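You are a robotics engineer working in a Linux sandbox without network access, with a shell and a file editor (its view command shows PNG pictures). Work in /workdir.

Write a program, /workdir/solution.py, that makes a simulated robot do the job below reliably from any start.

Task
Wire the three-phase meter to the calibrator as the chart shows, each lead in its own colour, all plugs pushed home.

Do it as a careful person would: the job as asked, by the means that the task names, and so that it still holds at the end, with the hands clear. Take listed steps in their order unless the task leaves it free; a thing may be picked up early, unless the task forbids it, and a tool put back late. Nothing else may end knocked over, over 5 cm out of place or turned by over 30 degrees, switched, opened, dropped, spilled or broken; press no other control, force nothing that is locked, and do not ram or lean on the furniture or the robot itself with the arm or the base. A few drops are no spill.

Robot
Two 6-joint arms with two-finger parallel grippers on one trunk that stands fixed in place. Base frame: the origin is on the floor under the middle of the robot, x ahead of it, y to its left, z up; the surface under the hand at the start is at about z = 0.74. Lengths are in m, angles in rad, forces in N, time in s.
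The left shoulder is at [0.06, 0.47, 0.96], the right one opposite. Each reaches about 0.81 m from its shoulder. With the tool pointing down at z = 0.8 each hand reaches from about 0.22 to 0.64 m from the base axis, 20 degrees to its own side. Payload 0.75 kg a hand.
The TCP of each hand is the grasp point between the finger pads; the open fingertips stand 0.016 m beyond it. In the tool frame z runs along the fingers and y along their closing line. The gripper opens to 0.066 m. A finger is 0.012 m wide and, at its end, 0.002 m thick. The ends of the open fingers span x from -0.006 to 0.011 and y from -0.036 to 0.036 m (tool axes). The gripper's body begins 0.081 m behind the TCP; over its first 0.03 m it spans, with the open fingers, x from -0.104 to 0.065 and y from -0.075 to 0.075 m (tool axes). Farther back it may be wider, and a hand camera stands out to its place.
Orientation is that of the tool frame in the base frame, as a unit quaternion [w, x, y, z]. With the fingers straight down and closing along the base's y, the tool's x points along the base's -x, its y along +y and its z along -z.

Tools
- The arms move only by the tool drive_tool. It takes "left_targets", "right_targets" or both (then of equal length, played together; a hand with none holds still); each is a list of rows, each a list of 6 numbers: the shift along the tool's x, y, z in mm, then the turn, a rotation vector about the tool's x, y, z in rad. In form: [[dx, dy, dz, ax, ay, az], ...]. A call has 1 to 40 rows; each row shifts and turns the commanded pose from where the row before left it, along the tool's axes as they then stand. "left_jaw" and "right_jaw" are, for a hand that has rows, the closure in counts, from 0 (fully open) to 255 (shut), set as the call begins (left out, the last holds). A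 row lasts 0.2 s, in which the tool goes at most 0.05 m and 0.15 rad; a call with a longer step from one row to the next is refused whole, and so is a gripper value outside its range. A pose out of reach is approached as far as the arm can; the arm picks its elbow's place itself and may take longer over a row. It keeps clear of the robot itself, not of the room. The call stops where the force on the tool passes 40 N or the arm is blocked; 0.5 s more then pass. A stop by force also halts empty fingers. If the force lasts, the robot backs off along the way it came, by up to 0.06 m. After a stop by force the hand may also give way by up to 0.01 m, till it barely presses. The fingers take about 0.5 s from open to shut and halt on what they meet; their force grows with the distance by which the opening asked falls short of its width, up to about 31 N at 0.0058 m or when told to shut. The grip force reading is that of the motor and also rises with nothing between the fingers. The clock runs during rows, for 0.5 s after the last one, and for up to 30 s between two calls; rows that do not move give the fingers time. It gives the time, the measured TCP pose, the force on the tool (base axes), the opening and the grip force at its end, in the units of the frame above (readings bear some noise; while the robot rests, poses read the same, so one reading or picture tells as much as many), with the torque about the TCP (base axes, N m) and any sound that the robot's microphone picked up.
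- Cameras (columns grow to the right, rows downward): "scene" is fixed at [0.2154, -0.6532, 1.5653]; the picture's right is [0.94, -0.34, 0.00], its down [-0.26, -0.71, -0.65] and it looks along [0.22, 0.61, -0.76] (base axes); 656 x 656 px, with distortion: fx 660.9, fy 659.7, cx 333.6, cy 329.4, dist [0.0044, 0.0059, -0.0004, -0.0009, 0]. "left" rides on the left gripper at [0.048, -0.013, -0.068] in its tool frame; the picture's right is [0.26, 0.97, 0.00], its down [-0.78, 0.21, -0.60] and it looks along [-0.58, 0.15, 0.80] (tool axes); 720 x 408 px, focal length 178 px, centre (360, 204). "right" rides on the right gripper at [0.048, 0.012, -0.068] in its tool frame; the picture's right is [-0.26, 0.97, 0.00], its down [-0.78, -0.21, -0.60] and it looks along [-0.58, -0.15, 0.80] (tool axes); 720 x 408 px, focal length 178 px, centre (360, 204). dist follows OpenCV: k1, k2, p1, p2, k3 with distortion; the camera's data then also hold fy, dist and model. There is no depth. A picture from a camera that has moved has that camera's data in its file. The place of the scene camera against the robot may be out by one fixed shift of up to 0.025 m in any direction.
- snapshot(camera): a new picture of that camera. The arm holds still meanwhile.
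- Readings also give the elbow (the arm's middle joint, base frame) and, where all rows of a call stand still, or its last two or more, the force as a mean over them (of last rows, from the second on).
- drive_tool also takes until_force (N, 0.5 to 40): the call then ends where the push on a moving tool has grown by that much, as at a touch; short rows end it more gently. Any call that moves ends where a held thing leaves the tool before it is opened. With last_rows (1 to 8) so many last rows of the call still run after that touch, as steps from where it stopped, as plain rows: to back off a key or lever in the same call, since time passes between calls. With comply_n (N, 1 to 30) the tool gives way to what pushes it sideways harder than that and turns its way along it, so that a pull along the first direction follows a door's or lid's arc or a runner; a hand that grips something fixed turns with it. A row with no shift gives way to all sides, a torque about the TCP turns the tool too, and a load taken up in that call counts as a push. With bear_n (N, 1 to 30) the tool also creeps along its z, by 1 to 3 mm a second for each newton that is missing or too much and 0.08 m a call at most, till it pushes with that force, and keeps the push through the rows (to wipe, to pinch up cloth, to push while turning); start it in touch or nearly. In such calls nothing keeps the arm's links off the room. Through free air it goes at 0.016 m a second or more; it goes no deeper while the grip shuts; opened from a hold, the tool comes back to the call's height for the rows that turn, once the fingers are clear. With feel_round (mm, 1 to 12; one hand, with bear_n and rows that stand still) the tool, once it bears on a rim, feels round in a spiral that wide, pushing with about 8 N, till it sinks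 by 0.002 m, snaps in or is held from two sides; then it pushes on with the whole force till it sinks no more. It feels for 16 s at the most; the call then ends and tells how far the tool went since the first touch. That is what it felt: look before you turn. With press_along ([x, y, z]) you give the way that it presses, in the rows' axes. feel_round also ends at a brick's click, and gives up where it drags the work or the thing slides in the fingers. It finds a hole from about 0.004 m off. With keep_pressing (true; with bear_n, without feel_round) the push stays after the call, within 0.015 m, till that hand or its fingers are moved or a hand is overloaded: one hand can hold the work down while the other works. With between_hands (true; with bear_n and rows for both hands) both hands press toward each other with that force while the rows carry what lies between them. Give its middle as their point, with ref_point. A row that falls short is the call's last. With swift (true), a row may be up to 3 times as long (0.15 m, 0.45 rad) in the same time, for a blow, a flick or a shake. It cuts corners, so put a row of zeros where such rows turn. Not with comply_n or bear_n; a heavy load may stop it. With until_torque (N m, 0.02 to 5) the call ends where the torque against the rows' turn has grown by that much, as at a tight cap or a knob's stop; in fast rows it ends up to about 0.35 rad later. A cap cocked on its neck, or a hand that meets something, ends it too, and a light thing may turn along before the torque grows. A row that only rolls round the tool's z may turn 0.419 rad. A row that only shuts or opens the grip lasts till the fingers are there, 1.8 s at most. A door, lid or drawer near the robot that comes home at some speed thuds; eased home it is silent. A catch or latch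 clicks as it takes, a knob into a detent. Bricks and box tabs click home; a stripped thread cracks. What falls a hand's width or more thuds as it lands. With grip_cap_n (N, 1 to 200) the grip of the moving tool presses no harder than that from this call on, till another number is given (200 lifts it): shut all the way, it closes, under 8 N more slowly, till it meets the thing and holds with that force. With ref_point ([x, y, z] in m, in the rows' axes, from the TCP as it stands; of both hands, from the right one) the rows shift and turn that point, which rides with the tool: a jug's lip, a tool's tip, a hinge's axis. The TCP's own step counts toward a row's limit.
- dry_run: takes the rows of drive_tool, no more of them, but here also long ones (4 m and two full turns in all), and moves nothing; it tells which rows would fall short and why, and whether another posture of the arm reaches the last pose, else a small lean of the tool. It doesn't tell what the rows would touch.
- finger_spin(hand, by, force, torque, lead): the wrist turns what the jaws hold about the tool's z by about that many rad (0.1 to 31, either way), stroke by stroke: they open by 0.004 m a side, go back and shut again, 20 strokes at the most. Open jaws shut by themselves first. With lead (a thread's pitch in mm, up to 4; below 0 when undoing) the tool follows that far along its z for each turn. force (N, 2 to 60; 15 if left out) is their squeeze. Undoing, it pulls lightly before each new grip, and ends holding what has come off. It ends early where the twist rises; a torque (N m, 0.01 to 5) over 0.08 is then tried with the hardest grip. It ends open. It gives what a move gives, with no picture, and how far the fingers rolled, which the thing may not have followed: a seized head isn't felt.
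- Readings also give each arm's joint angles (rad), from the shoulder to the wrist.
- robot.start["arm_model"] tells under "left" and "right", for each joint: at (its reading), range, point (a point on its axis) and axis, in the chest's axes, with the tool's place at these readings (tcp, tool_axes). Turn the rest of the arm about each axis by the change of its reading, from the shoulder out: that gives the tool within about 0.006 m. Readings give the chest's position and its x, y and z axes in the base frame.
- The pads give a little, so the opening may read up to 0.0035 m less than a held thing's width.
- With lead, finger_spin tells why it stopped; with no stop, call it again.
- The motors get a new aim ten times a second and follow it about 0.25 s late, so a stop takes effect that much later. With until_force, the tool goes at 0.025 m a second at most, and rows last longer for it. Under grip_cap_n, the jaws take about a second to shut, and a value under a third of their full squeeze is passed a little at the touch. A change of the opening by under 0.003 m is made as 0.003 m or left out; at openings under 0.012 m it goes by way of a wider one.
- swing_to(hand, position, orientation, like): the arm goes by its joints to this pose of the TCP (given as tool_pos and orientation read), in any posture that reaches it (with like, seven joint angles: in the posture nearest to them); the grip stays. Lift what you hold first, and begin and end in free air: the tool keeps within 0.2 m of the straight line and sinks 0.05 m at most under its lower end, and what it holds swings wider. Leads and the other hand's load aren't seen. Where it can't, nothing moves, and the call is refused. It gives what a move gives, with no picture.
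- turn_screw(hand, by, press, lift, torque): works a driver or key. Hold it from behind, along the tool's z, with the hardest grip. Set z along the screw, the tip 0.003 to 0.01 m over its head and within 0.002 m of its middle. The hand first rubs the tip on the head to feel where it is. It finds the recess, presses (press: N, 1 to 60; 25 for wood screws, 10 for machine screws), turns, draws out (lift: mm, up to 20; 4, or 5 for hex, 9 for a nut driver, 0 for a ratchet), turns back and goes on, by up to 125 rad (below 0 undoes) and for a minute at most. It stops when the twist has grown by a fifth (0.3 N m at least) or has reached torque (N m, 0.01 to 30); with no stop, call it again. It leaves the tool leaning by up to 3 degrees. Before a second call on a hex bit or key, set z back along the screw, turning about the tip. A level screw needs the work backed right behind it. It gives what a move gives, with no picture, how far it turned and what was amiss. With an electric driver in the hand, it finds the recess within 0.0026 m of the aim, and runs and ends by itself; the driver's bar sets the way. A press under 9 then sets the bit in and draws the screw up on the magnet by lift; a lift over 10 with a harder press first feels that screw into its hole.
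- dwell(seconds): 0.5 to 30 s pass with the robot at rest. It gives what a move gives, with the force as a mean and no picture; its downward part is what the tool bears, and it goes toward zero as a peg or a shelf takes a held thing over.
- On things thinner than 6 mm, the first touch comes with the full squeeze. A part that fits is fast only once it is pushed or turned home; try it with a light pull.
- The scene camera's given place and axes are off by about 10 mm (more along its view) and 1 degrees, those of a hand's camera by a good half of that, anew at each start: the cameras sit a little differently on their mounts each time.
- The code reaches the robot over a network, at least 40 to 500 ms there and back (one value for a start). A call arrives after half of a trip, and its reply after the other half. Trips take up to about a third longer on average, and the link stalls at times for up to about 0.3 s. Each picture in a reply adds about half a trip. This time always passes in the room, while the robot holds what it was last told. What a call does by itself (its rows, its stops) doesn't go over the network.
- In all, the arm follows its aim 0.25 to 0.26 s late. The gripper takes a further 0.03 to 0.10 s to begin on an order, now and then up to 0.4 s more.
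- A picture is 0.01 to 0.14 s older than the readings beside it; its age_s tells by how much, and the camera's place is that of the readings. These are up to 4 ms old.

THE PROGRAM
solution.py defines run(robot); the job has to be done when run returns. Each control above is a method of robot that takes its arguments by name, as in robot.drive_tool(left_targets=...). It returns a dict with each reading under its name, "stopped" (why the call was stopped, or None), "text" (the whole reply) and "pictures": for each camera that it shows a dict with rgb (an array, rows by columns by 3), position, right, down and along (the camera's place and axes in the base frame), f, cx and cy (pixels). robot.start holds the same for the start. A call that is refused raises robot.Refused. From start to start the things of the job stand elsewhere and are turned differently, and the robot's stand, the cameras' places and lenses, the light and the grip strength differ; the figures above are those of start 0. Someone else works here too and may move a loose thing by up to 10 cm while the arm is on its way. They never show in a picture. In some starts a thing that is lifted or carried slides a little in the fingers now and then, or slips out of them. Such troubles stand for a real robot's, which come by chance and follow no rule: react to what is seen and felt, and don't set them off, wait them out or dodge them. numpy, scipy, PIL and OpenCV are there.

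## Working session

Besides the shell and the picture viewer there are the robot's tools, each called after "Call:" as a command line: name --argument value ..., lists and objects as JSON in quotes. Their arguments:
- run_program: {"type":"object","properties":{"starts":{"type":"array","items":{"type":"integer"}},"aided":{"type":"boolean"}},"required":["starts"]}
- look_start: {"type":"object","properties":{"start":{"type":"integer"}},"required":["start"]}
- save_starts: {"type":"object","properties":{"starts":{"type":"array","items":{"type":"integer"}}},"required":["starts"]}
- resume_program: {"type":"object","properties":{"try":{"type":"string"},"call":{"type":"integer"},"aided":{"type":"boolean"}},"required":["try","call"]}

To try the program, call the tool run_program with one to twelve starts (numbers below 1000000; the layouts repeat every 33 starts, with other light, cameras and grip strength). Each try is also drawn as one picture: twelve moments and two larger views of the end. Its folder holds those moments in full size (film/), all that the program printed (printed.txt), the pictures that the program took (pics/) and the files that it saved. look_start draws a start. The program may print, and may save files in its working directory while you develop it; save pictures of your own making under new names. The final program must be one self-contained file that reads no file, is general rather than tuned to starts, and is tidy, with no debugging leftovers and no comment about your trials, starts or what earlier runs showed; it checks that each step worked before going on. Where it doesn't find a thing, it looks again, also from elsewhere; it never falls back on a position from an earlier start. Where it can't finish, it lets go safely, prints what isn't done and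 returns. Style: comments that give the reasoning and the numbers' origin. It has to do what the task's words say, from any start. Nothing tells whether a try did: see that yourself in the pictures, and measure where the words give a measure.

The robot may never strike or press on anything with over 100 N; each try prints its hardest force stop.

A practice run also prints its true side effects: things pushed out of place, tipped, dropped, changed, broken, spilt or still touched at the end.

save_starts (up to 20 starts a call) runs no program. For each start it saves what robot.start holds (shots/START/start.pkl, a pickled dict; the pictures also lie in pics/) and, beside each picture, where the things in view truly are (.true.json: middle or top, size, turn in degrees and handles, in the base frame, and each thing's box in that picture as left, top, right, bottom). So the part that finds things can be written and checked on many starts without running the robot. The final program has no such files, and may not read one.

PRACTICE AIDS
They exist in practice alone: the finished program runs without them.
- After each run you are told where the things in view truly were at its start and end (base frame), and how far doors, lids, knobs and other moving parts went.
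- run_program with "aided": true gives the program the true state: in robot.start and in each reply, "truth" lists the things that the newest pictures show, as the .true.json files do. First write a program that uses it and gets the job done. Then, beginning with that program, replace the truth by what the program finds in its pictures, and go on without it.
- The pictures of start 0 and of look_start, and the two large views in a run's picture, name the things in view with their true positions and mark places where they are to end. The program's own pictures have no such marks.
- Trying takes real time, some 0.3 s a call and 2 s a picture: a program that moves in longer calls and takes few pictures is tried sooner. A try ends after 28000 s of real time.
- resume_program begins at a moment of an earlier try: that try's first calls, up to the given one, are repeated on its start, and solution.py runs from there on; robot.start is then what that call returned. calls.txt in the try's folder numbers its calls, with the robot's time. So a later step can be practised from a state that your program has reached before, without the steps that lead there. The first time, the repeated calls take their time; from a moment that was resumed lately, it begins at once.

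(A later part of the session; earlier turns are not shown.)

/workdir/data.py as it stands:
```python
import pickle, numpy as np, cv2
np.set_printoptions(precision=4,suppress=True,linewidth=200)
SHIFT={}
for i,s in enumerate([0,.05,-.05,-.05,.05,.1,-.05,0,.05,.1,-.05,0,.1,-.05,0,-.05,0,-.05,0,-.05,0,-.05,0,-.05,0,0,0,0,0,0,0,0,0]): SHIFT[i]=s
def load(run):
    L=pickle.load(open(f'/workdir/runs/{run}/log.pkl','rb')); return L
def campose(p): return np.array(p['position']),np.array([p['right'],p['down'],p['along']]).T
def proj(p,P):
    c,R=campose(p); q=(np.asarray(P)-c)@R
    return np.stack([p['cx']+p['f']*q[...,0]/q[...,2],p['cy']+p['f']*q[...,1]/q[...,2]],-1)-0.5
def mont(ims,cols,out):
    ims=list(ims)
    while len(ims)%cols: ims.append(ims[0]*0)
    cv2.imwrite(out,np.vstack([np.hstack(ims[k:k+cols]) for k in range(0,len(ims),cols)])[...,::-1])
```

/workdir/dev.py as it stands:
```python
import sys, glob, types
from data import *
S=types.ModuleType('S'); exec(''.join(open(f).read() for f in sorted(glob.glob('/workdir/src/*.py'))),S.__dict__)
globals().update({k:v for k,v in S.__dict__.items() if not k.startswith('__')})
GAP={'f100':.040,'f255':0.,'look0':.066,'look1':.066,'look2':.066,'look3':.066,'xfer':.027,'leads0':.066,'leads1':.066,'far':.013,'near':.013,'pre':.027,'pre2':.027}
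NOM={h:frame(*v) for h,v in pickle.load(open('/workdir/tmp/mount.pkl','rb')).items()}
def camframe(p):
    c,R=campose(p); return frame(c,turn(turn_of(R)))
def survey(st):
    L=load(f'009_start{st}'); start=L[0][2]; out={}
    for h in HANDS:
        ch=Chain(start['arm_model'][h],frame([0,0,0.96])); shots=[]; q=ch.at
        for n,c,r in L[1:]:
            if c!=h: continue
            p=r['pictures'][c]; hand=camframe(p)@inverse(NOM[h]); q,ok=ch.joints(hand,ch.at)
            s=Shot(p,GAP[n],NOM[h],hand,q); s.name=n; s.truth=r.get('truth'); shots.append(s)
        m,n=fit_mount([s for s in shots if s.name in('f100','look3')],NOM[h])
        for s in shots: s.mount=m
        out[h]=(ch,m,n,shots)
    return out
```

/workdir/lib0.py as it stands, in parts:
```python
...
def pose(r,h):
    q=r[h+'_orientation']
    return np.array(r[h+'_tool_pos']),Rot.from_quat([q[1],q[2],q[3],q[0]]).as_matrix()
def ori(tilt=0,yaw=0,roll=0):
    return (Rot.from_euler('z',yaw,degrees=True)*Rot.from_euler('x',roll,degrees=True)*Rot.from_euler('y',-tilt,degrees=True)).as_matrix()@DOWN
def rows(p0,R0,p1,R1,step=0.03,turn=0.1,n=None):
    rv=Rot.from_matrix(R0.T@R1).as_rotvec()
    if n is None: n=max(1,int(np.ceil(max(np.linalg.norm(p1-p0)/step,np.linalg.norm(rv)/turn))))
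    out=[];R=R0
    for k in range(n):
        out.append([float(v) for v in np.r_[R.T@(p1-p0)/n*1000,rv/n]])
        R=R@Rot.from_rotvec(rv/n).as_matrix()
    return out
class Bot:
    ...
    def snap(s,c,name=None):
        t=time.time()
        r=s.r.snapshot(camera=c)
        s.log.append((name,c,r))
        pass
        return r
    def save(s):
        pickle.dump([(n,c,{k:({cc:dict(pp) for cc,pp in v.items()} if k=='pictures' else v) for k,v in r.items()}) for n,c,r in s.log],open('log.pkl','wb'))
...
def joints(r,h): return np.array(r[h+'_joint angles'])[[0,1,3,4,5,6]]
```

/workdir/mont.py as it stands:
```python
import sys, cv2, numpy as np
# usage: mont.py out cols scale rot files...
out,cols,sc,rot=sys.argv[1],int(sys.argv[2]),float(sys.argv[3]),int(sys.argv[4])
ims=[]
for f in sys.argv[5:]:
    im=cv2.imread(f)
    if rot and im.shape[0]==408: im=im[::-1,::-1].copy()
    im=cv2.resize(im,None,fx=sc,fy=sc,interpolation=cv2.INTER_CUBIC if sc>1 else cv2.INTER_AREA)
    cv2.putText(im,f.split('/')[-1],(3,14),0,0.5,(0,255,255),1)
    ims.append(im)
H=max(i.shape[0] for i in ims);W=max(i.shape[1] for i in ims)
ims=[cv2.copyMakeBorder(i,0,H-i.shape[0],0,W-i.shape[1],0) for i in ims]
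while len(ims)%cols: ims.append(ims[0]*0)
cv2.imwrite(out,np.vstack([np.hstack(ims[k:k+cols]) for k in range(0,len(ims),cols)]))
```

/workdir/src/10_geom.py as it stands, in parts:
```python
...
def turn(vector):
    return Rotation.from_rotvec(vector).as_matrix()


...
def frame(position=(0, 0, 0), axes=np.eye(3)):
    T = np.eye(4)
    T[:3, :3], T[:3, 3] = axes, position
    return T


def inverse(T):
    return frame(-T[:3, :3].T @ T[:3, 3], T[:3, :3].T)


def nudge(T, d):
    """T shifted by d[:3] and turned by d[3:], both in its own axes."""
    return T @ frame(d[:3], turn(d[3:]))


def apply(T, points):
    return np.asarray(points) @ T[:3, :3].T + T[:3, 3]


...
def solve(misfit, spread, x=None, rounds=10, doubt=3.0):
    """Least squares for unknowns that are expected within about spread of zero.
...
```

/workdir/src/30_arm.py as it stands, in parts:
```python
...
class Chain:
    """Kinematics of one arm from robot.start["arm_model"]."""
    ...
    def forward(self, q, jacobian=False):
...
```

```bash
cd /workdir && cat > tmp/ba2.py <<'E'
import sys; sys.path.insert(0,'/workdir')
from dev import *
def gravity(ch,q):
    # torque of a 1.2 kg hand 0.11 behind TCP + 0.8 kg forearm
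    T,J=ch.forward(q,True)
    r=T[:3,:3]@np.array([0,0,-0.12])
    Jv=J[:3]+np.cross(J[3:].T,r).T
    return -Jv[2]*10
def fit(st,h,terms,verbose=False):
    D=pickle.load(open(f'/workdir/tmp/obs{st}.pkl','rb'))[h]; ch=Chain(D['model'],frame([0,0,.96])); sh=SHIFT[st]
    obs=D['obs']; idx=sorted({o[0] for o in obs})
    G={i:gravity(ch,D['q'][i]) for i in idx}
    groups={i:(np.array([o[2] for o in obs if o[0]==i]),np.array([o[3] for o in obs if o[0]==i]),np.array([o[4] for o in obs if o[0]==i])) for i in idx}
    names={o[0]:o[1] for o in obs}
    spec=dict(dq=[.03]*6,u=[.002]*3+[.002],gap=[.003,.005,.002],mp=[.001]*3,mr=[.02]*3,sag=[.005,.005,.005,.02,.02,.02],pitch=[.01],f=[.02],c=[2,2],k=[.02],play=[.003]*(6*len(idx)))
    keys=['dq','u','gap']+terms; sp=np.concatenate([spec[k] for k in keys]); cut=np.cumsum([len(spec[k]) for k in keys])[:-1]
    def P(x):
        p={k:np.zeros(len(v)) for k,v in spec.items()}; p.update(zip(keys,np.split(x,cut))); return p
    def res(x):
        p=P(x); m=nudge(D['mount'],np.r_[p['mp'],p['mr']]); out=[]
        U=frame(np.array([0.524,0.032+sh,0.784])+p['u'][:3],turn([0,0,p['u'][3]]))
        for n,i in enumerate(idx):
            u,k,uv=groups[i]
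            pts=apply(U,SOCKETS[k]*(1+p['pitch'])+u[:,None]*(p['gap']+[0,-.21,0]))
            cam=ch.forward(D['q'][i]+p['dq']+p['sag']*G[i]+p['play'][6*n:6*n+6])@m
            q=apply(inverse(cam),pts); d=q[:,:2]/q[:,2:]
            d=d*(1+p['k']*(d**2).sum(1,keepdims=True))
            out.append(D['middle']+p['c']+D['f']*(1+p['f'])*d-uv)
        return np.concatenate(out).ravel()
    x=np.zeros(len(sp)); x[:6]=D['x'][:6]
    x=solve(lambda x:res(x)/.4,sp,x,rounds=12,doubt=3)
    r=res(x); p=P(x)
    print(st,h[0],'med %.2f p90 %.2f'%(np.median(np.abs(r)),np.percentile(np.abs(r),90)),' '.join(f'{k} {np.round(p[k]*(1000 if k!="c" else 1),1)}' for k in keys if k!='play'), 'play',(p['play'].reshape(-1,6).std(0)*1000).round(1) if 'play' in terms else '')
    if verbose:
        for n,i in enumerate(idx): print('    ',names[i],len(groups[i][0]),(p['play'][6*n:6*n+6]*1000).round(1))
if __name__=='__main__':
    terms=sys.argv[1].split(',') if sys.argv[1]!='-' else []
    for st in (map(int,sys.argv[2].split(',')) if len(sys.argv)>2 else (1,3,5,7,13,20)):
        for h in HANDS: fit(st,h,terms,len(sys.argv)>3)
E
echo mr; python tmp/ba2.py mp,mr; echo sag;  python tmp/ba2.py mp,mr,sag; echo cam; python tmp/ba2.py mp,mr,sag,pitch,f,c,k
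```

```text
mr
1 l med 0.12 p90 0.28 dq [  7.1   4.3   2.9 -13.4  -7.   50.9] u [ 0.9  4.1 -1.2 -2.2] gap [-0.6  0.4  0.4] mp [-0.1  0.3 -1.1] mr [-20.3   7.8 -19.2] play 
1 r med 0.12 p90 0.31 dq [-22.4  -3.   -6.   51.2  66.9 -18. ] u [-6.1  2.4  1.7 -4.4] gap [-0.1 -0.2  0.2] mp [-0.7 -2.3 -0.4] mr [-17.5   0.1  11.2] play 
3 l med 0.12 p90 0.27 dq [-4.  -3.9  3.1 17.5 -8.9 -8.1] u [ 2.   1.7  1.5 -1.8] gap [-0. -0. -0.] mp [ 0.5 -1.1 -0.8] mr [-19.1  -1.   -6.4] play 
3 r med 0.12 p90 0.28 dq [ 15.3   2.7  -2.7 -49.2   6.2   2.3] u [ 0.7  1.2  1.3 -0.3] gap [ 0.2  0.1 -0.1] mp [-0.  -0.9 -1.9] mr [-16.1   0.8   0.6] play 
5 l med 0.11 p90 0.26 dq [ -7.6  -1.9  -1.4  24.   12.2 -22.3] u [-0.8  1.4  0.9 -0.4] gap [ 0.3  0.  -0.2] mp [ 0.2 -2.  -0.9] mr [-22.6  -3.9   5.7] play 
5 r med 0.12 p90 0.34 dq [  6.8  -4.    4.8 -19.  -17.1  22.3] u [3.7 2.5 1.1 1. ] gap [-0.1  0.   0.2] mp [-0.3 -1.2 -2. ] mr [-15.9   1.   12.5] play 
7 l med 0.12 p90 0.33 dq [  3.4   2.2   2.4  -2.6 -13.7   6.8] u [ 1.3  2.2 -1.1 -1.6] gap [-0.4  0.2  0.4] mp [ 0.1 -1.1 -1.5] mr [-18.6   1.1  -6.4] play 
7 r med 0.07 p90 0.32 dq [-10.7   0.3   4.1  35.1 -36.2   8.8] u [ 5.8  4.3 -2.1  1. ] gap [ 0.2 -0.   0.1] mp [-0.2 -0.9 -2.8] mr [-17.9  -4.1   5. ] play 
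13 l med 0.13 p90 0.38 dq [ 24.1  11.5   5.3 -76.1   7.2   9.9] u [-4.   5.8 -4.9 -0.6] gap [-0.2  0.3  0.4] mp [-0.4 -0.9 -1.9] mr [-17.   -0.7   2. ] play 
13 r med 0.14 p90 0.37 dq [  2.7   7.8  -7.2 -16.4  25.   27.5] u [-2.   1.1 -0.2 -1.5] gap [ 0.  -0.2 -0.1] mp [ 0.1 -1.2 -1.5] mr [-20.7  -2.7  10.2] play 
20 l med 0.13 p90 0.34 dq [-14.1  -3.2  10.   46.7 -22.4  32.4] u [ 2.4 -0.5 -2.2 -0.9] gap [ 0.  -0.   0.2] mp [-0.3 -1.5 -2. ] mr [-21.6   2.3  -3.3] play 
20 r med 0.16 p90 0.35 dq [ 10.7   7.1  -7.  -22.3 -36.9 -16. ] u [ 8.4  4.3 -0.4  2.2] gap [ 0.  -0.2  0.2] mp [-0.4 -0.8 -2.2] mr [-16.3   1.    2.4] play 
sag
1 l med 0.11 p90 0.36 dq [ 2.6 -9.6 12.4 -7.2 -7.2 53.1] u [ 2.3  3.8 -0.3 -2.7] gap [-0.7  0.4  0.5] mp [-0.8 -0.7 -0.7] mr [-17.6   3.   -7.3] sag [ 0.   1.8 -3.7 -1.  22.   0. ] play 
1 r med 0.10 p90 0.30 dq [-22.4  -6.6  -2.   50.8  67.  -17.7] u [-6.2  2.4  2.  -4.4] gap [-0.2 -0.2  0.2] mp [-0.7 -2.3 -0.4] mr [-17.2   0.2  10.8] sag [ 0.   0.4 -1.   2.4  0.6 -0.1] play 
3 l med 0.09 p90 0.23 dq [ -3.9  -6.    6.6  18.1 -10.4  -4.8] u [ 2.   1.3  1.2 -1.6] gap [ 0.1 -0.3 -0.1] mp [ 0.2 -1.4 -0.4] mr [-19.4  -2.   -2.8] sag [ 0.   0.2 -0.8  0.7  5.5 -0.1] play 
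3 r med 0.10 p90 0.29 dq [ 15.    6.7  -5.5 -48.8   5.7   1.7] u [ 0.8  1.2  0.4 -0.2] gap [ 0.1  0.  -0. ] mp [-0.1 -1.1 -1.8] mr [-17.1   0.9   1. ] sag [ 0.  -0.5  0.8  0.5  0.8  0. ] play 
5 l med 0.09 p90 0.26 dq [ -8.   -0.9  -1.2  23.4  12.9 -23.3] u [-0.7  1.5  0.8 -0.5] gap [ 0.3  0.  -0.2] mp [ 0.2 -2.  -1. ] mr [-22.   -3.8   4.8] sag [ 0.  -0.  -0.4  0.6 -2.3  0.1] play 
5 r med 0.12 p90 0.33 dq [  7.   -5.1   6.1 -19.6 -17.1  22.8] u [3.6 2.6 0.7 0.9] gap [-0.1  0.   0.2] mp [-0.2 -1.5 -1.6] mr [-16.3   1.6  12.3] sag [ 0.   0.1 -0.2  4.4  1.5 -0.2] play 
7 l med 0.13 p90 0.31 dq [  3.6   3.1   3.3  -2.5 -14.4   6.7] u [ 1.4  2.2 -1.7 -1.6] gap [-0.3  0.1  0.4] mp [ 0.1 -1.4 -1.1] mr [-19.5   1.2  -6.5] sag [ 0.  -0.1 -0.1  2.2  3.6 -0. ] play 
7 r med 0.08 p90 0.28 dq [-10.4  -4.4   8.1  35.5 -36.7   8.7] u [ 5.7  4.2 -1.1  1. ] gap [ 0.2 -0.1  0.2] mp [-0.2 -0.5 -2.9] mr [-17.6  -4.9   4.8] sag [ 0.   0.5 -0.8 -2.3  0.7 -0. ] play 
13 l med 0.12 p90 0.40 dq [ 24.3  10.    2.7 -75.4   6.5  11.3] u [-4.1  5.7 -4.7 -0.5] gap [-0.2  0.3  0.4] mp [-0.5 -0.9 -1.8] mr [-17.3  -0.9   3.1] sag [ 0.   0.1  1.2 -1.9  1.   0. ] play 
13 r med 0.10 p90 0.34 dq [  3.2   6.3  -6.3 -16.2  24.1  28.8] u [-1.9  1.2 -0.6 -1.5] gap [-0.1 -0.2 -0. ] mp [ 0.2 -1.3 -0.8] mr [-22.9  -1.8   9.1] sag [0.  0.1 0.3 4.6 8.2 0.1] play 
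20 l med 0.12 p90 0.32 dq [-14.1   0.7   6.5  46.6 -22.3  31.8] u [ 2.5 -0.6 -3.  -0.9] gap [-0.   0.   0.2] mp [-0.3 -1.7 -2. ] mr [-21.8   2.4  -4.1] sag [ 0.  -0.4  0.8  0.8  0.3  0. ] play 
20 r med 0.10 p90 0.35 dq [ 11.4  -0.2  -3.5 -23.8 -35.8 -12.3] u [8.  4.4 0.2 1.9] gap [ 0.1 -0.   0.2] mp [-0.1 -1.  -1.8] mr [-15.9   3.   -0.5] sag [ 0.   0.8 -0.6  7.3  1.1  0.2] play 
cam
1 l med 0.09 p90 0.27 dq [  4.4 -15.1  24.9  -4.1  -6.1  58.9] u [ 0.4  3.1 -0.6 -1.6] gap [-0.5  0.   0.5] mp [-1.1 -0.4 -0.2] mr [-25.9  -2.7  -6.8] sag [ 0.   2.2 -5.8 -4.8 29.7  0. ] pitch [1.] f [-10.2] c [0.5 1.5] k [0.1] play 
1 r med 0.11 p90 0.26 dq [-23.1  -4.2  -4.9  51.   67.3 -15.8] u [-5.7  2.6  1.8 -4.3] gap [-0.1 -0.2  0.2] mp [-0.5 -2.3 -0.8] mr [-15.6   1.5   8.2] sag [ 0.   0.3 -0.8  3.   1.3 -0.1] pitch [0.5] f [3.8] c [ 0.  -0.2] k [-0.4] play 
3 l med 0.07 p90 0.21 dq [-3.  -5.6  8.2 17.2 -9.5 -5.5] u [ 2.   1.   1.6 -1.4] gap [-0.  -0.6  0. ] mp [ 0.2 -1.2 -0.1] mr [-20.6  -3.2  -3.6] sag [ 0.   0.1 -1.7  4.   7.6 -0.1] pitch [3.] f [-2.4] c [-0.5  0.1] k [0.2] play 
3 r med 0.11 p90 0.29 dq [ 14.6   7.9  -5.7 -48.8   5.6   3.8] u [ 0.9  1.1  0.  -0.2] gap [0.1 0.1 0.1] mp [ 0.1 -0.9 -1.6] mr [-18.1   2.6  -0.8] sag [ 0.  -0.5  0.8  1.1  2.   0. ] pitch [-0.6] f [-0.5] c [0.2 0.3] k [-0.] play 
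5 l med 0.08 p90 0.26 dq [ -7.8  -0.6   0.8  23.2  12.8 -19.3] u [-0.7  1.5  0.5 -0.5] gap [ 0.4 -0.  -0.2] mp [-0.1 -1.6 -0.7] mr [-24.2  -6.3   7.8] sag [ 0.   0.  -1.1  1.4 -1.   0. ] pitch [0.3] f [-1.7] c [-0.4  0.7] k [-0.4] play 
5 r med 0.11 p90 0.31 dq [  7.   -4.5   6.  -19.7 -17.   24.1] u [3.6 2.6 0.6 1. ] gap [-0.1  0.   0.1] mp [-0.1 -1.6 -1.4] mr [-16.7   2.1  11.5] sag [ 0.   0.1 -0.2  4.9  1.6 -0.1] pitch [0.4] f [-1.1] c [0.1 0. ] k [-0.4] play 
7 l med 0.10 p90 0.29 dq [  3.6   0.    4.3  -2.4 -14.6  13.6] u [ 1.6  1.2 -0.7 -1.2] gap [-0.4 -0.2  0.5] mp [-0.6 -1.7 -1.3] mr [-17.3  -3.1   0.8] sag [ 0.   0.2 -0.8  1.7  5.9 -0. ] pitch [2.4] f [0.9] c [-0.6 -0.5] k [0.4] play 
7 r med 0.09 p90 0.27 dq [ -9.4  -6.5   7.2  35.4 -36.4   8.5] u [5.2 4.2 0.  0.7] gap [ 0.3 -0.2  0.1] mp [-0.3 -0.8 -2.3] mr [-16.8  -7.3   5.5] sag [ 0.   0.5 -0.2 -4.6 -1.7 -0. ] pitch [1.3] f [-3.2] c [-0.1 -0.4] k [-1.4] play 
13 l med 0.13 p90 0.32 dq [ 24.   10.4   3.6 -76.1   7.4  18.5] u [-3.4  5.3 -3.5 -0.7] gap [-0.6  0.2  0.7] mp [-1.  -0.4 -1.6] mr [-19.1  -4.7   9.6] sag [ 0.   0.1  0.  -0.6  3.4  0. ] pitch [2.3] f [-1.7] c [-0.5  0.6] k [-1.6] play 
13 r med 0.09 p90 0.33 dq [  3.2   6.4  -6.8 -16.   24.   29.2] u [-1.9  1.5 -0.4 -1.5] gap [ 0.  -0.3 -0.1] mp [ 0.3 -1.5 -0.9] mr [-22.4  -1.6   8.5] sag [0.  0.  0.4 4.9 8.8 0.1] pitch [1.] f [1.1] c [-0.  -0.2] k [-0.2] play 
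20 l med 0.11 p90 0.30 dq [-14.3   2.7   4.7  46.5 -22.   38.6] u [ 2.9 -1.2 -2.9 -0.8] gap [-0.2 -0.2  0.3] mp [-0.8 -2.  -1.8] mr [-20.5  -1.    2. ] sag [ 0.  -0.6  0.6  0.5  1.7  0. ] pitch [1.9] f [-1.1] c [-0.6 -0.4] k [-0.5] play 
20 r med 0.09 p90 0.34 dq [ 12.   -0.7  -3.5 -23.5 -36.2  -9.9] u [7.9 4.6 0.7 1.8] gap [ 0.2 -0.2  0.1] mp [ 0.  -1.  -1.2] mr [-16.8   3.3  -2.5] sag [ 0.   0.8 -0.5  5.9  2.4  0.1] pitch [1.6] f [-2.4] c [0.2 0. ] k [-1.] play 
```

```bash
cd /workdir
rm -f tmp/a.png; ls runs/007_start0/pics/*scene.png; python mont.py tmp/a.png 2 1 0 runs/004_start0/pics/063_scene.png $(ls runs/007_start0/pics/*scene.png | tail -1)
```

```text
runs/007_start0/pics/098_scene.png[ WARN:0@0.007] global loadsave.cpp:275 findDecoder imread_('runs/004_start0/pics/063_scene.png'): can't open/read file: check file path/integrity
Traceback (most recent call last):
  File "/workdir/mont.py", line 8, in <module>
    im=cv2.resize(im,None,fx=sc,fy=sc,interpolation=cv2.INTER_CUBIC if sc>1 else cv2.INTER_AREA)
cv2.error: OpenCV(4.12.0) /io/opencv/modules/imgproc/src/resize.cpp:4208: error: (-215:Assertion failed) !ssize.empty() in function 'resize'
```

View /workdir/tmp/a.png

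```text
The path /workdir/tmp/a.png does not exist. Please provide a valid path.
```

```bash
cd /workdir && rm -f tmp/a.png; python mont.py tmp/a.png 2 1 0 runs/004_start0/pics/061_scene.png runs/007_start0/pics/098_scene.png
```

```text
(no output)
```

View /workdir/tmp/a.png

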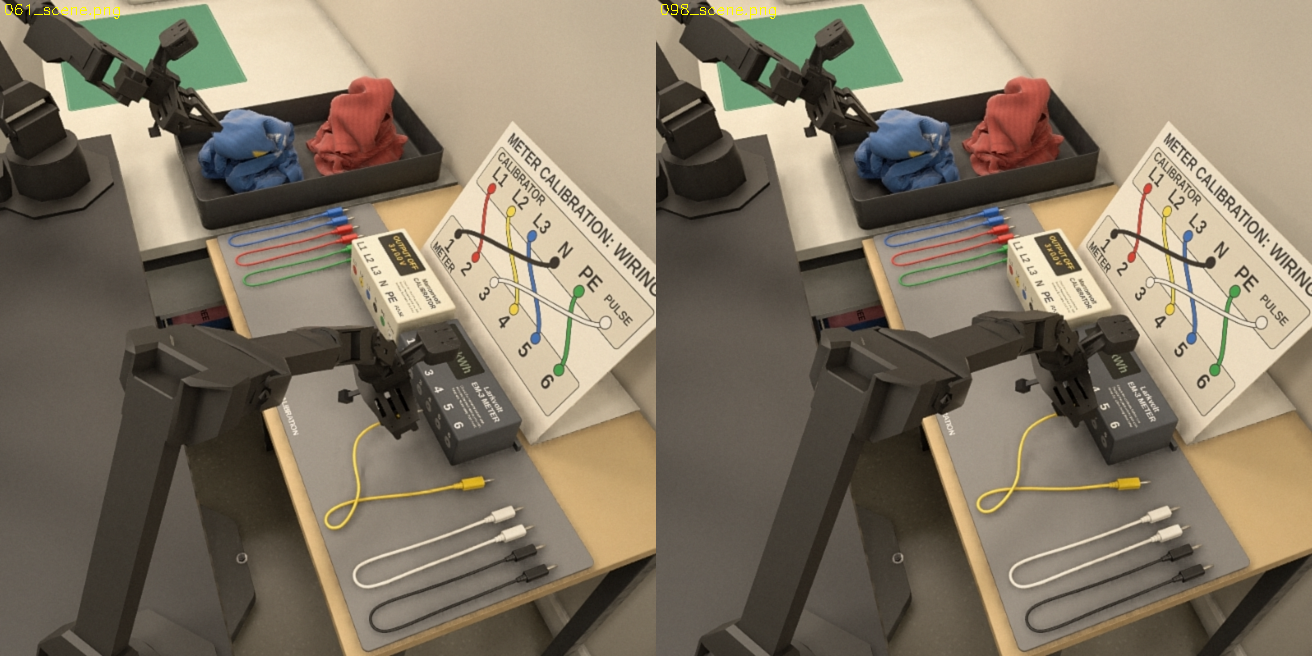

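```bash
cd /workdir
cat lib0.py > solution.py; cat >> solution.py <<'E'
def run(robot):
    b=Bot(robot); rng=np.random.default_rng(1); moves=[]
    sh=[t['centre'][1] for t in robot.start['truth'] if t['name']=='black lead' or t['name']=='blue lead'][0]
    sh=sh-0.297 if sh>0 else sh+0.437
    b.log.append(('start',None,robot.start))
    def go(h,p,R,tag,jaw=None,hold=0):
        p0,R0=b.cmd[h]; p=np.array(p,float)
        kw={} if jaw is None else {h+'_jaw':jaw}
        r=robot.drive_tool(**{h+'_targets':rows(p0,R0,p,R,0.04,0.13)+[[0.]*6]*hold},**kw); b.cmd[h]=(p,R); b.last=r
        moves.append((h,tag,p,R,{k:v for k,v in r.items() if k not in('pictures','truth')}))
        if r['stopped']: print(h,tag,r['stopped'])
    for h,s in (('right',-1),('left',1)):
        go(h,[0.33,0.33*s,1.02],ori(10),'park')
    for h,s in (('right',-1),('left',1)):
        def v(name,p,R,jaw=None):
            go(h,p,R,name,jaw); b.snap(h,name)
        v('look2',[0.41,0.02*s,0.87],ori(50),0)
        v('chart',[0.50,0.02*s,1.0],ori(60))
        v('cal',[0.42,0.10*s,0.93],ori(45,yaw=-30*s))
        v('cal',[0.42,0.0,0.86],ori(30,yaw=30*s))
        v('cal',[0.44,0.05*s,0.84],ori(25,roll=-25*s))
        v('cal',[0.44,0.12*s,0.84],ori(25,roll=20*s))
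        v('cal',[0.47,0.08*s,0.84],ori(5))
        v('cal',[0.46,0.16*s+sh*0.5,0.83],ori(35,yaw=-40*s))
        v('cal',[0.40,0.03*s,0.82],ori(30,yaw=-50*s))
        v('cal',[0.46,0.04*s,0.83],ori(25))
        v('f100',[0.40,0.12*s,0.88],ori(0),100)
        v('top',[0.37,0.05*s,0.87],ori(0),0)
        yl=(-0.381 if s<0 else 0.241)+sh
        go(h,[0.40,yl,0.92],ori(0),'via')
        v('top',[0.52,yl,0.90],ori(-10),0)
        v('top',[0.44,yl,0.88],ori(-10),0)
        v('f150',[0.56,yl,0.86],ori(0),150)
        v('pre',[0.565,yl+0.014,0.825],ori(10),150)
        v('pre',[0.555,yl+0.014,0.795],ori(15),150)
        go(h,[0.45,yl,0.92],ori(10),'via')
        for c in ([0.47,0.22*s,0.83],[0.47,0.04*s,0.83]):
            go(h,c,ori(20),'goto')
            for k in range(22):
                a=[0.003,0.008,0.015][k%3]
                p=np.array(c)+rng.normal(size=3)*a*[0.7,1,0.7]
                R=Rot.from_rotvec(rng.normal(size=3)*a*2).as_matrix()@ori(20)
                go(h,p,R,'rand',hold=3 if k%2 else 0)
                if k%7==6:
                    go(h,p,R,'hold',hold=3); go(h,p,R,'hold',hold=20)
        go(h,[0.42,0.15*s,0.92],ori(10),'via')
        go(h,[0.33,0.33*s,1.02],ori(10),'park',0)
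    b.save(); pickle.dump(moves,open('moves.pkl','wb'))
E
```

```text
(no output)
```

Call:
run_program --starts '[1,3,5,13]' --aided true

```text
start 1: the program ran to its end; ended at 291 s after 194 calls; force stops 0; side effects: none; picture: runs/010_start1/film.png
truly, at the start (base frame, m): red lead middle [0.434, 0.291, 0.751]; red plug middle [0.559, 0.305, 0.754], turned -90.0 degrees; red plug middle [0.559, 0.277, 0.754], turned -90.0 degrees; yellow lead middle [0.434, -0.275, 0.751]; yellow plug middle [0.559, -0.261, 0.754], turned -90.0 degrees; yellow plug middle [0.559, -0.289, 0.754], turned -90.0 degrees; blue lead middle [0.434, 0.347, 0.751]; blue plug middle [0.559, 0.361, 0.754], turned -90.0 degrees; blue plug middle [0.559, 0.333, 0.754], turned -90.0 degrees; black lead middle [0.434, -0.387, 0.751]; black plug middle [0.559, -0.373, 0.754], turned -90.0 degrees; black plug middle [0.559, -0.401, 0.754], turned -90.0 degrees; green lead middle [0.434, 0.235, 0.751]; green plug middle [0.559, 0.249, 0.754], turned -90.0 degrees; green plug middle [0.559, 0.221, 0.754], turned -90.0 degrees; white lead middle [0.434, -0.331, 0.751]
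truly, at the end (base frame, m): red lead middle [0.434, 0.291, 0.751]; red plug middle [0.559, 0.305, 0.754], turned -90.0 degrees; red plug middle [0.559, 0.277, 0.754], turned -90.0 degrees; yellow lead middle [0.434, -0.275, 0.751]; yellow plug middle [0.559, -0.261, 0.754], turned -90.0 degrees; yellow plug middle [0.559, -0.289, 0.754], turned -90.0 degrees; blue lead middle [0.434, 0.347, 0.751]; blue plug middle [0.559, 0.361, 0.754], turned -90.0 degrees; blue plug middle [0.559, 0.333, 0.754], turned -90.0 degrees; black lead middle [0.434, -0.387, 0.751]; black plug middle [0.559, -0.373, 0.754], turned -90.0 degrees; black plug middle [0.559, -0.401, 0.754], turned -90.0 degrees; green lead middle [0.434, 0.235, 0.751]; green plug middle [0.559, 0.249, 0.754], turned -90.0 degrees; green plug middle [0.559, 0.221, 0.754], turned -90.0 degrees; white lead middle [0.434, -0.331, 0.751]

start 3: the program ran to its end; ended at 284 s after 194 calls; force stops 0; side effects: none; picture: runs/010_start3/film.png
truly, at the start (base frame, m): red lead middle [0.434, 0.191, 0.751]; red plug middle [0.559, 0.205, 0.754], turned -90.0 degrees; red plug middle [0.559, 0.177, 0.754], turned -90.0 degrees; yellow lead middle [0.434, -0.375, 0.751]; yellow plug middle [0.559, -0.361, 0.754], turned -90.0 degrees; yellow plug middle [0.559, -0.389, 0.754], turned -90.0 degrees; blue lead middle [0.434, 0.247, 0.751]; blue plug middle [0.559, 0.261, 0.754], turned -90.0 degrees; blue plug middle [0.559, 0.233, 0.754], turned -90.0 degrees; black lead middle [0.434, -0.487, 0.751]; black plug middle [0.559, -0.473, 0.754], turned -90.0 degrees; black plug middle [0.559, -0.501, 0.754], turned -90.0 degrees; green lead middle [0.434, 0.135, 0.751]; green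 plug middle [0.559, 0.149, 0.754], turned -90.0 degrees; green plug middle [0.559, 0.121, 0.754], turned -90.0 degrees; white lead middle [0.434, -0.431, 0.751]
truly, at the end (base frame, m): red lead middle [0.434, 0.191, 0.751]; red plug middle [0.559, 0.205, 0.754], turned -90.0 degrees; red plug middle [0.559, 0.177, 0.754], turned -90.0 degrees; yellow lead middle [0.434, -0.375, 0.751]; yellow plug middle [0.559, -0.361, 0.754], turned -90.0 degrees; yellow plug middle [0.559, -0.389, 0.754], turned -90.0 degrees; blue lead middle [0.434, 0.247, 0.751]; blue plug middle [0.559, 0.261, 0.754], turned -90.0 degrees; blue plug middle [0.559, 0.233, 0.754], turned -90.0 degrees; black lead middle [0.434, -0.487, 0.751]; black plug middle [0.559, -0.473, 0.754], turned -90.0 degrees; black plug middle [0.559, -0.501, 0.754], turned -90.0 degrees; green lead middle [0.434, 0.135, 0.751]; green plug middle [0.559, 0.149, 0.754], turned -90.0 degrees; green plug middle [0.559, 0.121, 0.754], turned -90.0 degrees; white lead middle [0.434, -0.431, 0.751]

start 5: the program ran to its end; ended at 274 s after 194 calls; force stops 0; side effects: none; picture: runs/010_start5/film.png
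truly, at the start (base frame, m): red lead middle [0.433, 0.341, 0.751]; red plug middle [0.559, 0.355, 0.754], turned -90.0 degrees; red plug middle [0.559, 0.327, 0.754], turned -90.0 degrees; yellow lead middle [0.434, -0.225, 0.751]; yellow plug middle [0.56, -0.211, 0.754], turned -90.0 degrees; yellow plug middle [0.56, -0.239, 0.754], turned -90.0 degrees; blue lead middle [0.433, 0.397, 0.751]; blue plug middle [0.559, 0.411, 0.754], turned -90.0 degrees; blue plug middle [0.559, 0.383, 0.754], turned -90.0 degrees; black lead middle [0.434, -0.337, 0.751]; black plug middle [0.56, -0.323, 0.754], turned -90.0 degrees; black plug middle [0.56, -0.351, 0.754], turned -90.0 degrees; green lead middle [0.433, 0.285, 0.751]; green plug middle [0.559, 0.299, 0.754], turned -90.0 degrees; green plug middle [0.559, 0.271, 0.754], turned -90.0 degrees; white lead middle [0.434, -0.281, 0.751]
truly, at the end (base frame, m): red lead middle [0.433, 0.341, 0.751]; red plug middle [0.559, 0.355, 0.754], turned -90.0 degrees; red plug middle [0.559, 0.327, 0.754], turned -90.0 degrees; yellow lead middle [0.434, -0.225, 0.751]; yellow plug middle [0.56, -0.211, 0.754], turned -90.0 degrees; yellow plug middle [0.56, -0.239, 0.754], turned -90.0 degrees; blue lead middle [0.433, 0.397, 0.751]; blue plug middle [0.559, 0.411, 0.754], turned -90.0 degrees; blue plug middle [0.559, 0.383, 0.754], turned -90.0 degrees; black lead middle [0.434, -0.337, 0.751]; black plug middle [0.56, -0.323, 0.754], turned -90.0 degrees; black plug middle [0.56, -0.351, 0.754], turned -90.0 degrees; green lead middle [0.433, 0.285, 0.751]; green plug middle [0.559, 0.299, 0.754], turned -90.0 degrees; green plug middle [0.559, 0.271, 0.754], turned -90.0 degrees; white lead middle [0.434,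 -0.281, 0.751]

start 13: the program ran to its end; ended at 258 s after 194 calls; force stops 0; side effects: none; picture: runs/010_start13/film.png
truly, at the start (base frame, m): red lead middle [0.434, 0.191, 0.751]; red plug middle [0.559, 0.205, 0.754], turned -90.0 degrees; red plug middle [0.559, 0.177, 0.754], turned -90.0 degrees; yellow lead middle [0.434, -0.375, 0.751]; yellow plug middle [0.559, -0.361, 0.754], turned -90.0 degrees; yellow plug middle [0.559, -0.389, 0.754], turned -90.0 degrees; blue lead middle [0.434, 0.247, 0.751]; blue plug middle [0.559, 0.261, 0.754], turned -90.0 degrees; blue plug middle [0.559, 0.233, 0.754], turned -90.0 degrees; black lead middle [0.434, -0.487, 0.751]; black plug middle [0.559, -0.473, 0.754], turned -90.0 degrees; black plug middle [0.559, -0.501, 0.754], turned -90.0 degrees; green lead middle [0.434, 0.135, 0.751]; green plug middle [0.559, 0.149, 0.754], turned -90.0 degrees; green plug middle [0.559, 0.121, 0.754], turned -90.0 degrees; white lead middle [0.434, -0.431, 0.751]
truly, at the end (base frame, m): red lead middle [0.434, 0.191, 0.751]; red plug middle [0.559, 0.205, 0.754], turned -90.0 degrees; red plug middle [0.559, 0.177, 0.754], turned -90.0 degrees; yellow lead middle [0.434, -0.375, 0.751]; yellow plug middle [0.559, -0.361, 0.754], turned -90.0 degrees; yellow plug middle [0.559, -0.389, 0.754], turned -90.0 degrees; blue lead middle [0.434, 0.247, 0.751]; blue plug middle [0.559, 0.261, 0.754], turned -90.0 degrees; blue plug middle [0.559, 0.233, 0.754], turned -90.0 degrees; black lead middle [0.434, -0.487, 0.751]; black plug middle [0.559, -0.473, 0.754], turned -90.0 degrees; black plug middle [0.559, -0.501, 0.754], turned -90.0 degrees; green lead middle [0.434, 0.135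, 0.751]; green plug middle [0.559, 0.149, 0.754], turned -90.0 degrees; green plug middle [0.559, 0.121, 0.754], turned -90.0 degrees; white lead middle [0.434, -0.431, 0.751]
```

```bash
cd /workdir && cat > tmp/dyn.py <<'E'
import sys; sys.path.insert(0,'/workdir')
from dev import *
from lib0 import pose
def series(st):
    M=pickle.load(open(f'/workdir/runs/010_start{st}/moves.pkl','rb')); start=load(f'010_start{st}')[0][2]; out={}
    for h in HANDS:
        ch=Chain(start['arm_model'][h],frame([0,0,.96])); rows=[]
        for hh,tag,p,R,r in M:
            if hh!=h: continue
            qr=np.array(r[h+'_joint angles'])[MOVING]
            qm,_=ch.joints(frame(*pose(r,h)),qr); qc,_=ch.joints(frame(p,R),qr)
            T,J=ch.forward(qm,True); W=np.r_[r[h+'_wrist_force'],r[h+'_wrist_torque']]
            rows.append((tag,qr,qm,qc,J.T@W,J,T))
        out[h]=rows
    return out
if __name__=='__main__':
    S_=series(1)['right']
    for k,(tag,qr,qm,qc,tau,J,T) in enumerate(S_[:52]):
        print(f'{tag:6s}','d',(1000*(qm-S_[k-1][2])).round(0).astype(int),'m-c',(1000*(qm-qc)).round(1),'tau',tau.round(2),'m-r',(1000*(qm-qr)).round(0).astype(int))
E
python tmp/dyn.py
```

```text
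park   d [ 4  0 -7 -2 12  7] m-c [ -4.9   7.3 -12.6   9.2   7.2  -1.6] tau [ 0.17 -0.01 -0.66  0.16 -0.44  0.06] m-r [ 1  1 -1 -2  0  1]
look2  d [ 626  931 -532 -975 -341 1236] m-c [ -0.3 -12.7  18.8   6.2  -3.   -5. ] tau [-0.44 -0.48  0.43  0.05  0.54 -0.02] m-r [-1  0  1  0  0  0]
chart  d [-120   -4 -336  -15   83 -308] m-c [ 2.9 12.6 -4.2  5.1  4.2 -2.5] tau [-0.94  0.07  0.69  0.13  0.69  0.02] m-r [ 0 -1  0 -1 -1  1]
cal    d [-132 -404  777  206 -648 -373] m-c [  6.8  13.3  -5.6 -22.2   7.2  25.3] tau [ 0.74  0.26 -0.48  0.03 -0.43  0.02] m-r [-2  0  1 -2 -2  3]
cal    d [  174   759 -1244   341  1134   538] m-c [ -5.5 -17.8  30.4  -2.9 -14.9  -1.9] tau [-0.09  0.59  1.37  0.18  1.37 -0.04] m-r [ 1 -2  3 -1 -4  0]
cal    d [ -217  -437   974   303 -1147  -496] m-c [  3.4  18.9  -8.6 -13.7   5.6  19.1] tau [ 0.5   0.79 -0.56  0.06 -0.45  0.01] m-r [-1  0  0  0 -1  0]
cal    d [  77  112 -271 -374  814  -14] m-c [ -7.3 -13.8  17.8   7.4 -10.6   4.9] tau [-0.8   0.88  1.53  0.22  0.84  0.07] m-r [ 0 -1  3  0 -2  0]
cal    d [-155  134 -357  530   88 -334] m-c [  3.8 -10.1  13.   -2.3  -1.8   4.6] tau [-0.08  0.23  1.08 -0.02  0.88  0.02] m-r [ 1  0 -1  0  0  1]
cal    d [  -85  -344   846    89 -1035  -825] m-c [  4.3  14.4 -10.8  19.1  13.1 -15.4] tau [-0.01  0.31 -0.7   0.   -0.36  0.  ] m-r [-1  0  0  2  0 -2]
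cal    d [ 216  102 -208  -86  177  119] m-c [-4.3 -7.3 12.8  0.2 -6.  -1.4] tau [-0.46  0.13  0.84 -0.06  0.46  0.01] m-r [-1  1  0 -2 -1  0]
cal    d [  18  207 -472 -359  567 1040] m-c [ -2.7  -3.    0.1   8.5   5.9 -10.8] tau [-0.13  0.28  1.05  0.11  0.72 -0.03] m-r [ 0  0 -1  0  0 -1]
f100   d [-130 -230  204  421  251 -336] m-c [  5.5  17.9 -10.6  -1.4  -3.    4. ] tau [ 0.17  0.22 -0.77  0.06 -0.71  0.01] m-r [ 0  1 -1 -1  1  0]
top    d [ 135  107 -181    4   80  127] m-c [ 5.2 -6.5  5.9  3.  10.2 -3.7] tau [-0.33  0.03  1.2  -0.11  1.   -0.01] m-r [1 0 0 1 1 0]
via    d [-547 -533  697    6 -168 -538] m-c [ 5.5 12.  -5.9  9.6 -0.9  5.3] tau [-0.06  0.12 -0.9   0.01 -0.69  0.04] m-r [-1 -1  0  1  0 -1]
top    d [-121  475 -677   49  371 -128] m-c [-1.2 -6.5 14.2 11.7 -2.8 -1.4] tau [0.24 0.56 1.03 0.04 0.57 0.02] m-r [1 0 0 0 0 2]
top    d [  43 -202  435   11 -227   22] m-c [ -7.5  16.1  -4.8  11.5   2.1 -14.3] tau [-0.17 -0.05 -0.98 -0.03 -0.65 -0.03] m-r [0 0 1 0 0 0]
f150   d [ -38  261 -409  -55  -21  -11] m-c [ 7.1 -6.4 18.1 14.2 -1.   4.5] tau [0.13 0.42 1.21 0.07 0.81 0.04] m-r [ 0 -1  0  0  0  1]
pre    d [  33    4  157  -55 -313   58] m-c [ -3.1  24.6 -12.4  26.9  12.2 -17.7] tau [ 0.01  0.11 -1.06 -0.   -0.81  0.01] m-r [ 0 -2  0  0  1  0]
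pre    d [  17  -14  157  -66 -223   70] m-c [ -4.   23.1 -13.2  25.   12.5 -19.5] tau [ 0.15  0.11 -1.2  -0.01 -0.83 -0.  ] m-r [ 0  0  0  1 -1 -2]
via    d [  35 -472  283   41  254    1] m-c [-9.1 17.6 -7.1 11.2 -5.4 -6.3] tau [ 0.23 -0.1  -1.11  0.04 -0.71 -0.03] m-r [ 1  1 -1  0  0  1]
goto   d [ 267  268  -55 -260 -314  467] m-c [-1.2 -1.9  5.6 13.2 -2.9 -3.9] tau [ 0.   -0.8   0.15 -0.02  0.3  -0.03] m-r [-2  0  0  0 -1  0]
rand   d [ 2  0 -8 -4 12  2] m-c [ -4.   -8.9  15.4   6.6 -10.1   3.4] tau [-0.25  0.33  1.24  0.06  0.64  0.02] m-r [ 0 -2  2  1 -3  0]
rand   d [  9   2   0  12 -10  -5] m-c [-0.7  5.2 -3.1 14.7 -2.8 -2.9] tau [ 0.31  0.42 -0.34  0.06 -0.36  0.02] m-r [ 0 -2  2  1 -1  2]
rand   d [ -1   0  38  -3 -33  10] m-c [  8.2  13.4  -9.1  16.1   5.6 -16.2] tau [ 0.04 -0.05 -1.07 -0.08 -0.56 -0.01] m-r [-1 -2  2  0 -3 -2]
rand   d [ -4  -1 -25  12  39 -28] m-c [ 6.3  2.6  8.2 18.7  0.8 -8.1] tau [-0.26  0.41  0.61 -0.02  0.26  0.02] m-r [ 1  0  1 -2 -2  3]
rand   d [ -3 -31  65 -32 -30  28] m-c [  8.9  18.1 -14.7  15.1  10.3  -6.9] tau [ 0.46  0.21 -0.98 -0.   -0.65 -0.03] m-r [ 0  1  0 -3  2  3]
rand   d [ -92   44  -86  164  -25 -210] m-c [ 2.  -7.7 13.4 18.5 -2.1 -6.2] tau [ 0.14  0.09  0.77  0.04  0.43 -0.  ] m-r [-1  0  0  5 -1 -4]
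rand   d [  86   -8   26 -161   32  214] m-c [ 2.  16.7 -6.  12.7 -2.8 -4. ] tau [ 0.36  0.13 -1.01  0.   -0.69  0.  ] m-r [ 1  0 -1  1 -1  1]
hold   d [ 0 -1  2  0 -1  0] m-c [ 2.  15.2 -3.8 12.3 -3.5 -3.5] tau [ 0.39 -0.15 -1.16  0.   -0.71  0.  ] m-r [ 1  0 -1  1 -1  1]
hold   d [-1 -1  1  1  0 -1] m-c [ 1.3 13.8 -2.9 12.9 -3.1 -4.8] tau [-0.08 -0.03 -1.01 -0.1  -0.57 -0.01] m-r [ 0  0 -1  1 -1  0]
rand   d [ -4  -2   3  14   1 -16] m-c [ 5.1 10.7  1.3 14.4 -5.1 -8. ] tau [ 0.25  0.13 -0.58 -0.   -0.43 -0.02] m-r [ 0 -2  2  0 -3 -1]
rand   d [ 28  29 -98   5 100   8] m-c [ -1.1 -13.5  20.9   6.8  -9.   -6.3] tau [-0.41  0.02  0.81 -0.09  0.54 -0.04] m-r [ 0 -2  2 -1 -1  0]
rand   d [-19 -21  77 -11 -90   0] m-c [ 6.7 14.7 -4.2 16.4 -2.  -3.7] tau [ 0.2   0.26 -0.96  0.02 -0.6   0.05] m-r [0 0 1 0 0 0]
rand   d [  3   5  -6 -11  17  21] m-c [-7.2 -8.9 12.  18.7 -5.  -9.9] tau [-0.49 -0.    0.91 -0.06  0.59 -0.03] m-r [-1 -1  1  1 -2 -1]
rand   d [  2  42 -41  59   5 -37] m-c [ -2.2 -10.4  11.   12.    1.4  -3. ] tau [ 0.18  0.11  1.01  0.12  0.54 -0.01] m-r [-1 -1  0  0 -1  1]
rand   d [  1 -39  36 -42  -9  28] m-c [ -0.5  18.2 -12.5  17.5   7.6  -9.3] tau [ 0.2   0.22 -0.9  -0.04 -0.59 -0.02] m-r [ 0  1  1 -1 -1  1]
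rand   d [  1 -21  28 -40 -21  36] m-c [  4.6  15.1  -8.   16.1   3.3 -10.4] tau [ 0.16  0.06 -0.66 -0.05 -0.39 -0.03] m-r [ 2  0 -1 -3  2  4]
hold   d [ 0 -1  1  0  0  0] m-c [  4.4  14.4  -7.2  16.1   3.1 -10.6] tau [ 0.22  0.08 -0.91 -0.03 -0.55 -0.01] m-r [ 1 -1  0 -3  1  4]
hold   d [ 0 -1  1  0  0  0] m-c [  4.1  13.3  -5.7  16.1   2.6 -10.8] tau [ 0.31  0.37 -0.59  0.02 -0.46  0.  ] m-r [ 1  0  1 -3  1  2]
rand   d [ -2  50 -77  65  33 -81] m-c [ 3.2 -7.6 10.9 11.8 -3.3  1.4] tau [0.12 0.07 0.72 0.13 0.4  0.04] m-r [ 1  0  0  1 -1 -1]
rand   d [  1 -17  33 -16  -4  25] m-c [  6.   16.6  -6.3  18.7  -2.6 -17.3] tau [ 0.35  0.33 -0.79  0.03 -0.58 -0.01] m-r [ 0  0  4 -3 -3  1]
rand   d [ -1  -3  38 -19 -53  13] m-c [ 4.1 12.9 -5.3 22.4  2.4 -7.6] tau [ 0.29  0.05 -0.96  0.06 -0.58  0.08] m-r [-1  1  2  0 -1  0]
rand   d [ 22 -25 -20 -31  65  90] m-c [-3.3 14.9 10.5  8.8 -1.4 -3.2] tau [-0.2   0.74  0.55  0.04  0.16  0.  ] m-r [ 0  0  1 -1  0  3]
rand   d [-24   2   0  31 -30 -90] m-c [ 9.2 -9.1  4.5  1.1 -1.1 15. ] tau [0.15 0.1  0.45 0.1  0.24 0.02] m-r [ 0  0 -1 -1  0  2]
rand   d [  0   0  23  -9 -39   3] m-c [ 2.2 -1.8 -1.4 16.1 -5.2 -8.3] tau [-0.1  -0.4  -0.69 -0.11 -0.26 -0.03] m-r [ 0  0  1 -1 -3 -1]
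rand   d [ -82   67  -52  133   38 -139] m-c [ 7.1 -7.1 10.1  9.2 -6.   4.3] tau [-0.18  0.24  0.75  0.03  0.37  0.03] m-r [0 0 1 1 0 0]
hold   d [ 0  1 -2  4  1 -1] m-c [ 7.3 -5.7  7.8 13.6 -4.8  3.1] tau [-0.1   0.07  1.06  0.08  0.6   0.04] m-r [0 0 1 1 1 1]
hold   d [-1  1 -3  3  0 -4] m-c [ 6.3 -4.7  5.2 16.9 -4.6 -0.4] tau [-0.07  0.37  0.98  0.03  0.5  -0.01] m-r [-1 -1  0  2 -1 -2]
rand   d [  92  -48   35 -135   -1  147] m-c [  2.8  20.1 -10.3  12.7  -0.3  -5.8] tau [ 0.29 -0.28 -1.5  -0.08 -0.82 -0.01] m-r [ 1  0  0 -2 -2  2]
goto   d [ 254  371 -732   26  409  134] m-c [ -2.6   2.2  -7.5   3.    8.5 -11.9] tau [-0.04 -0.04  0.95  0.02  0.86 -0.04] m-r [ 2  0  1 -2  1  1]
rand   d [ 0  5 -8  1 10  7] m-c [ -7.    2.1  -8.5  10.4  10.4 -14.5] tau [-0.66  0.05  1.   -0.06  0.88  0.01] m-r [ 1 -2  2  0  0  1]
rand   d [ -9 -11  80   7 -82   9] m-c [  3.8  28.5 -20.2   5.8   9.6  -0.2] tau [ 0.67  0.07 -1.12  0.07 -0.97  0.  ] m-r [ 1 -1  3  0 -2  3]
```

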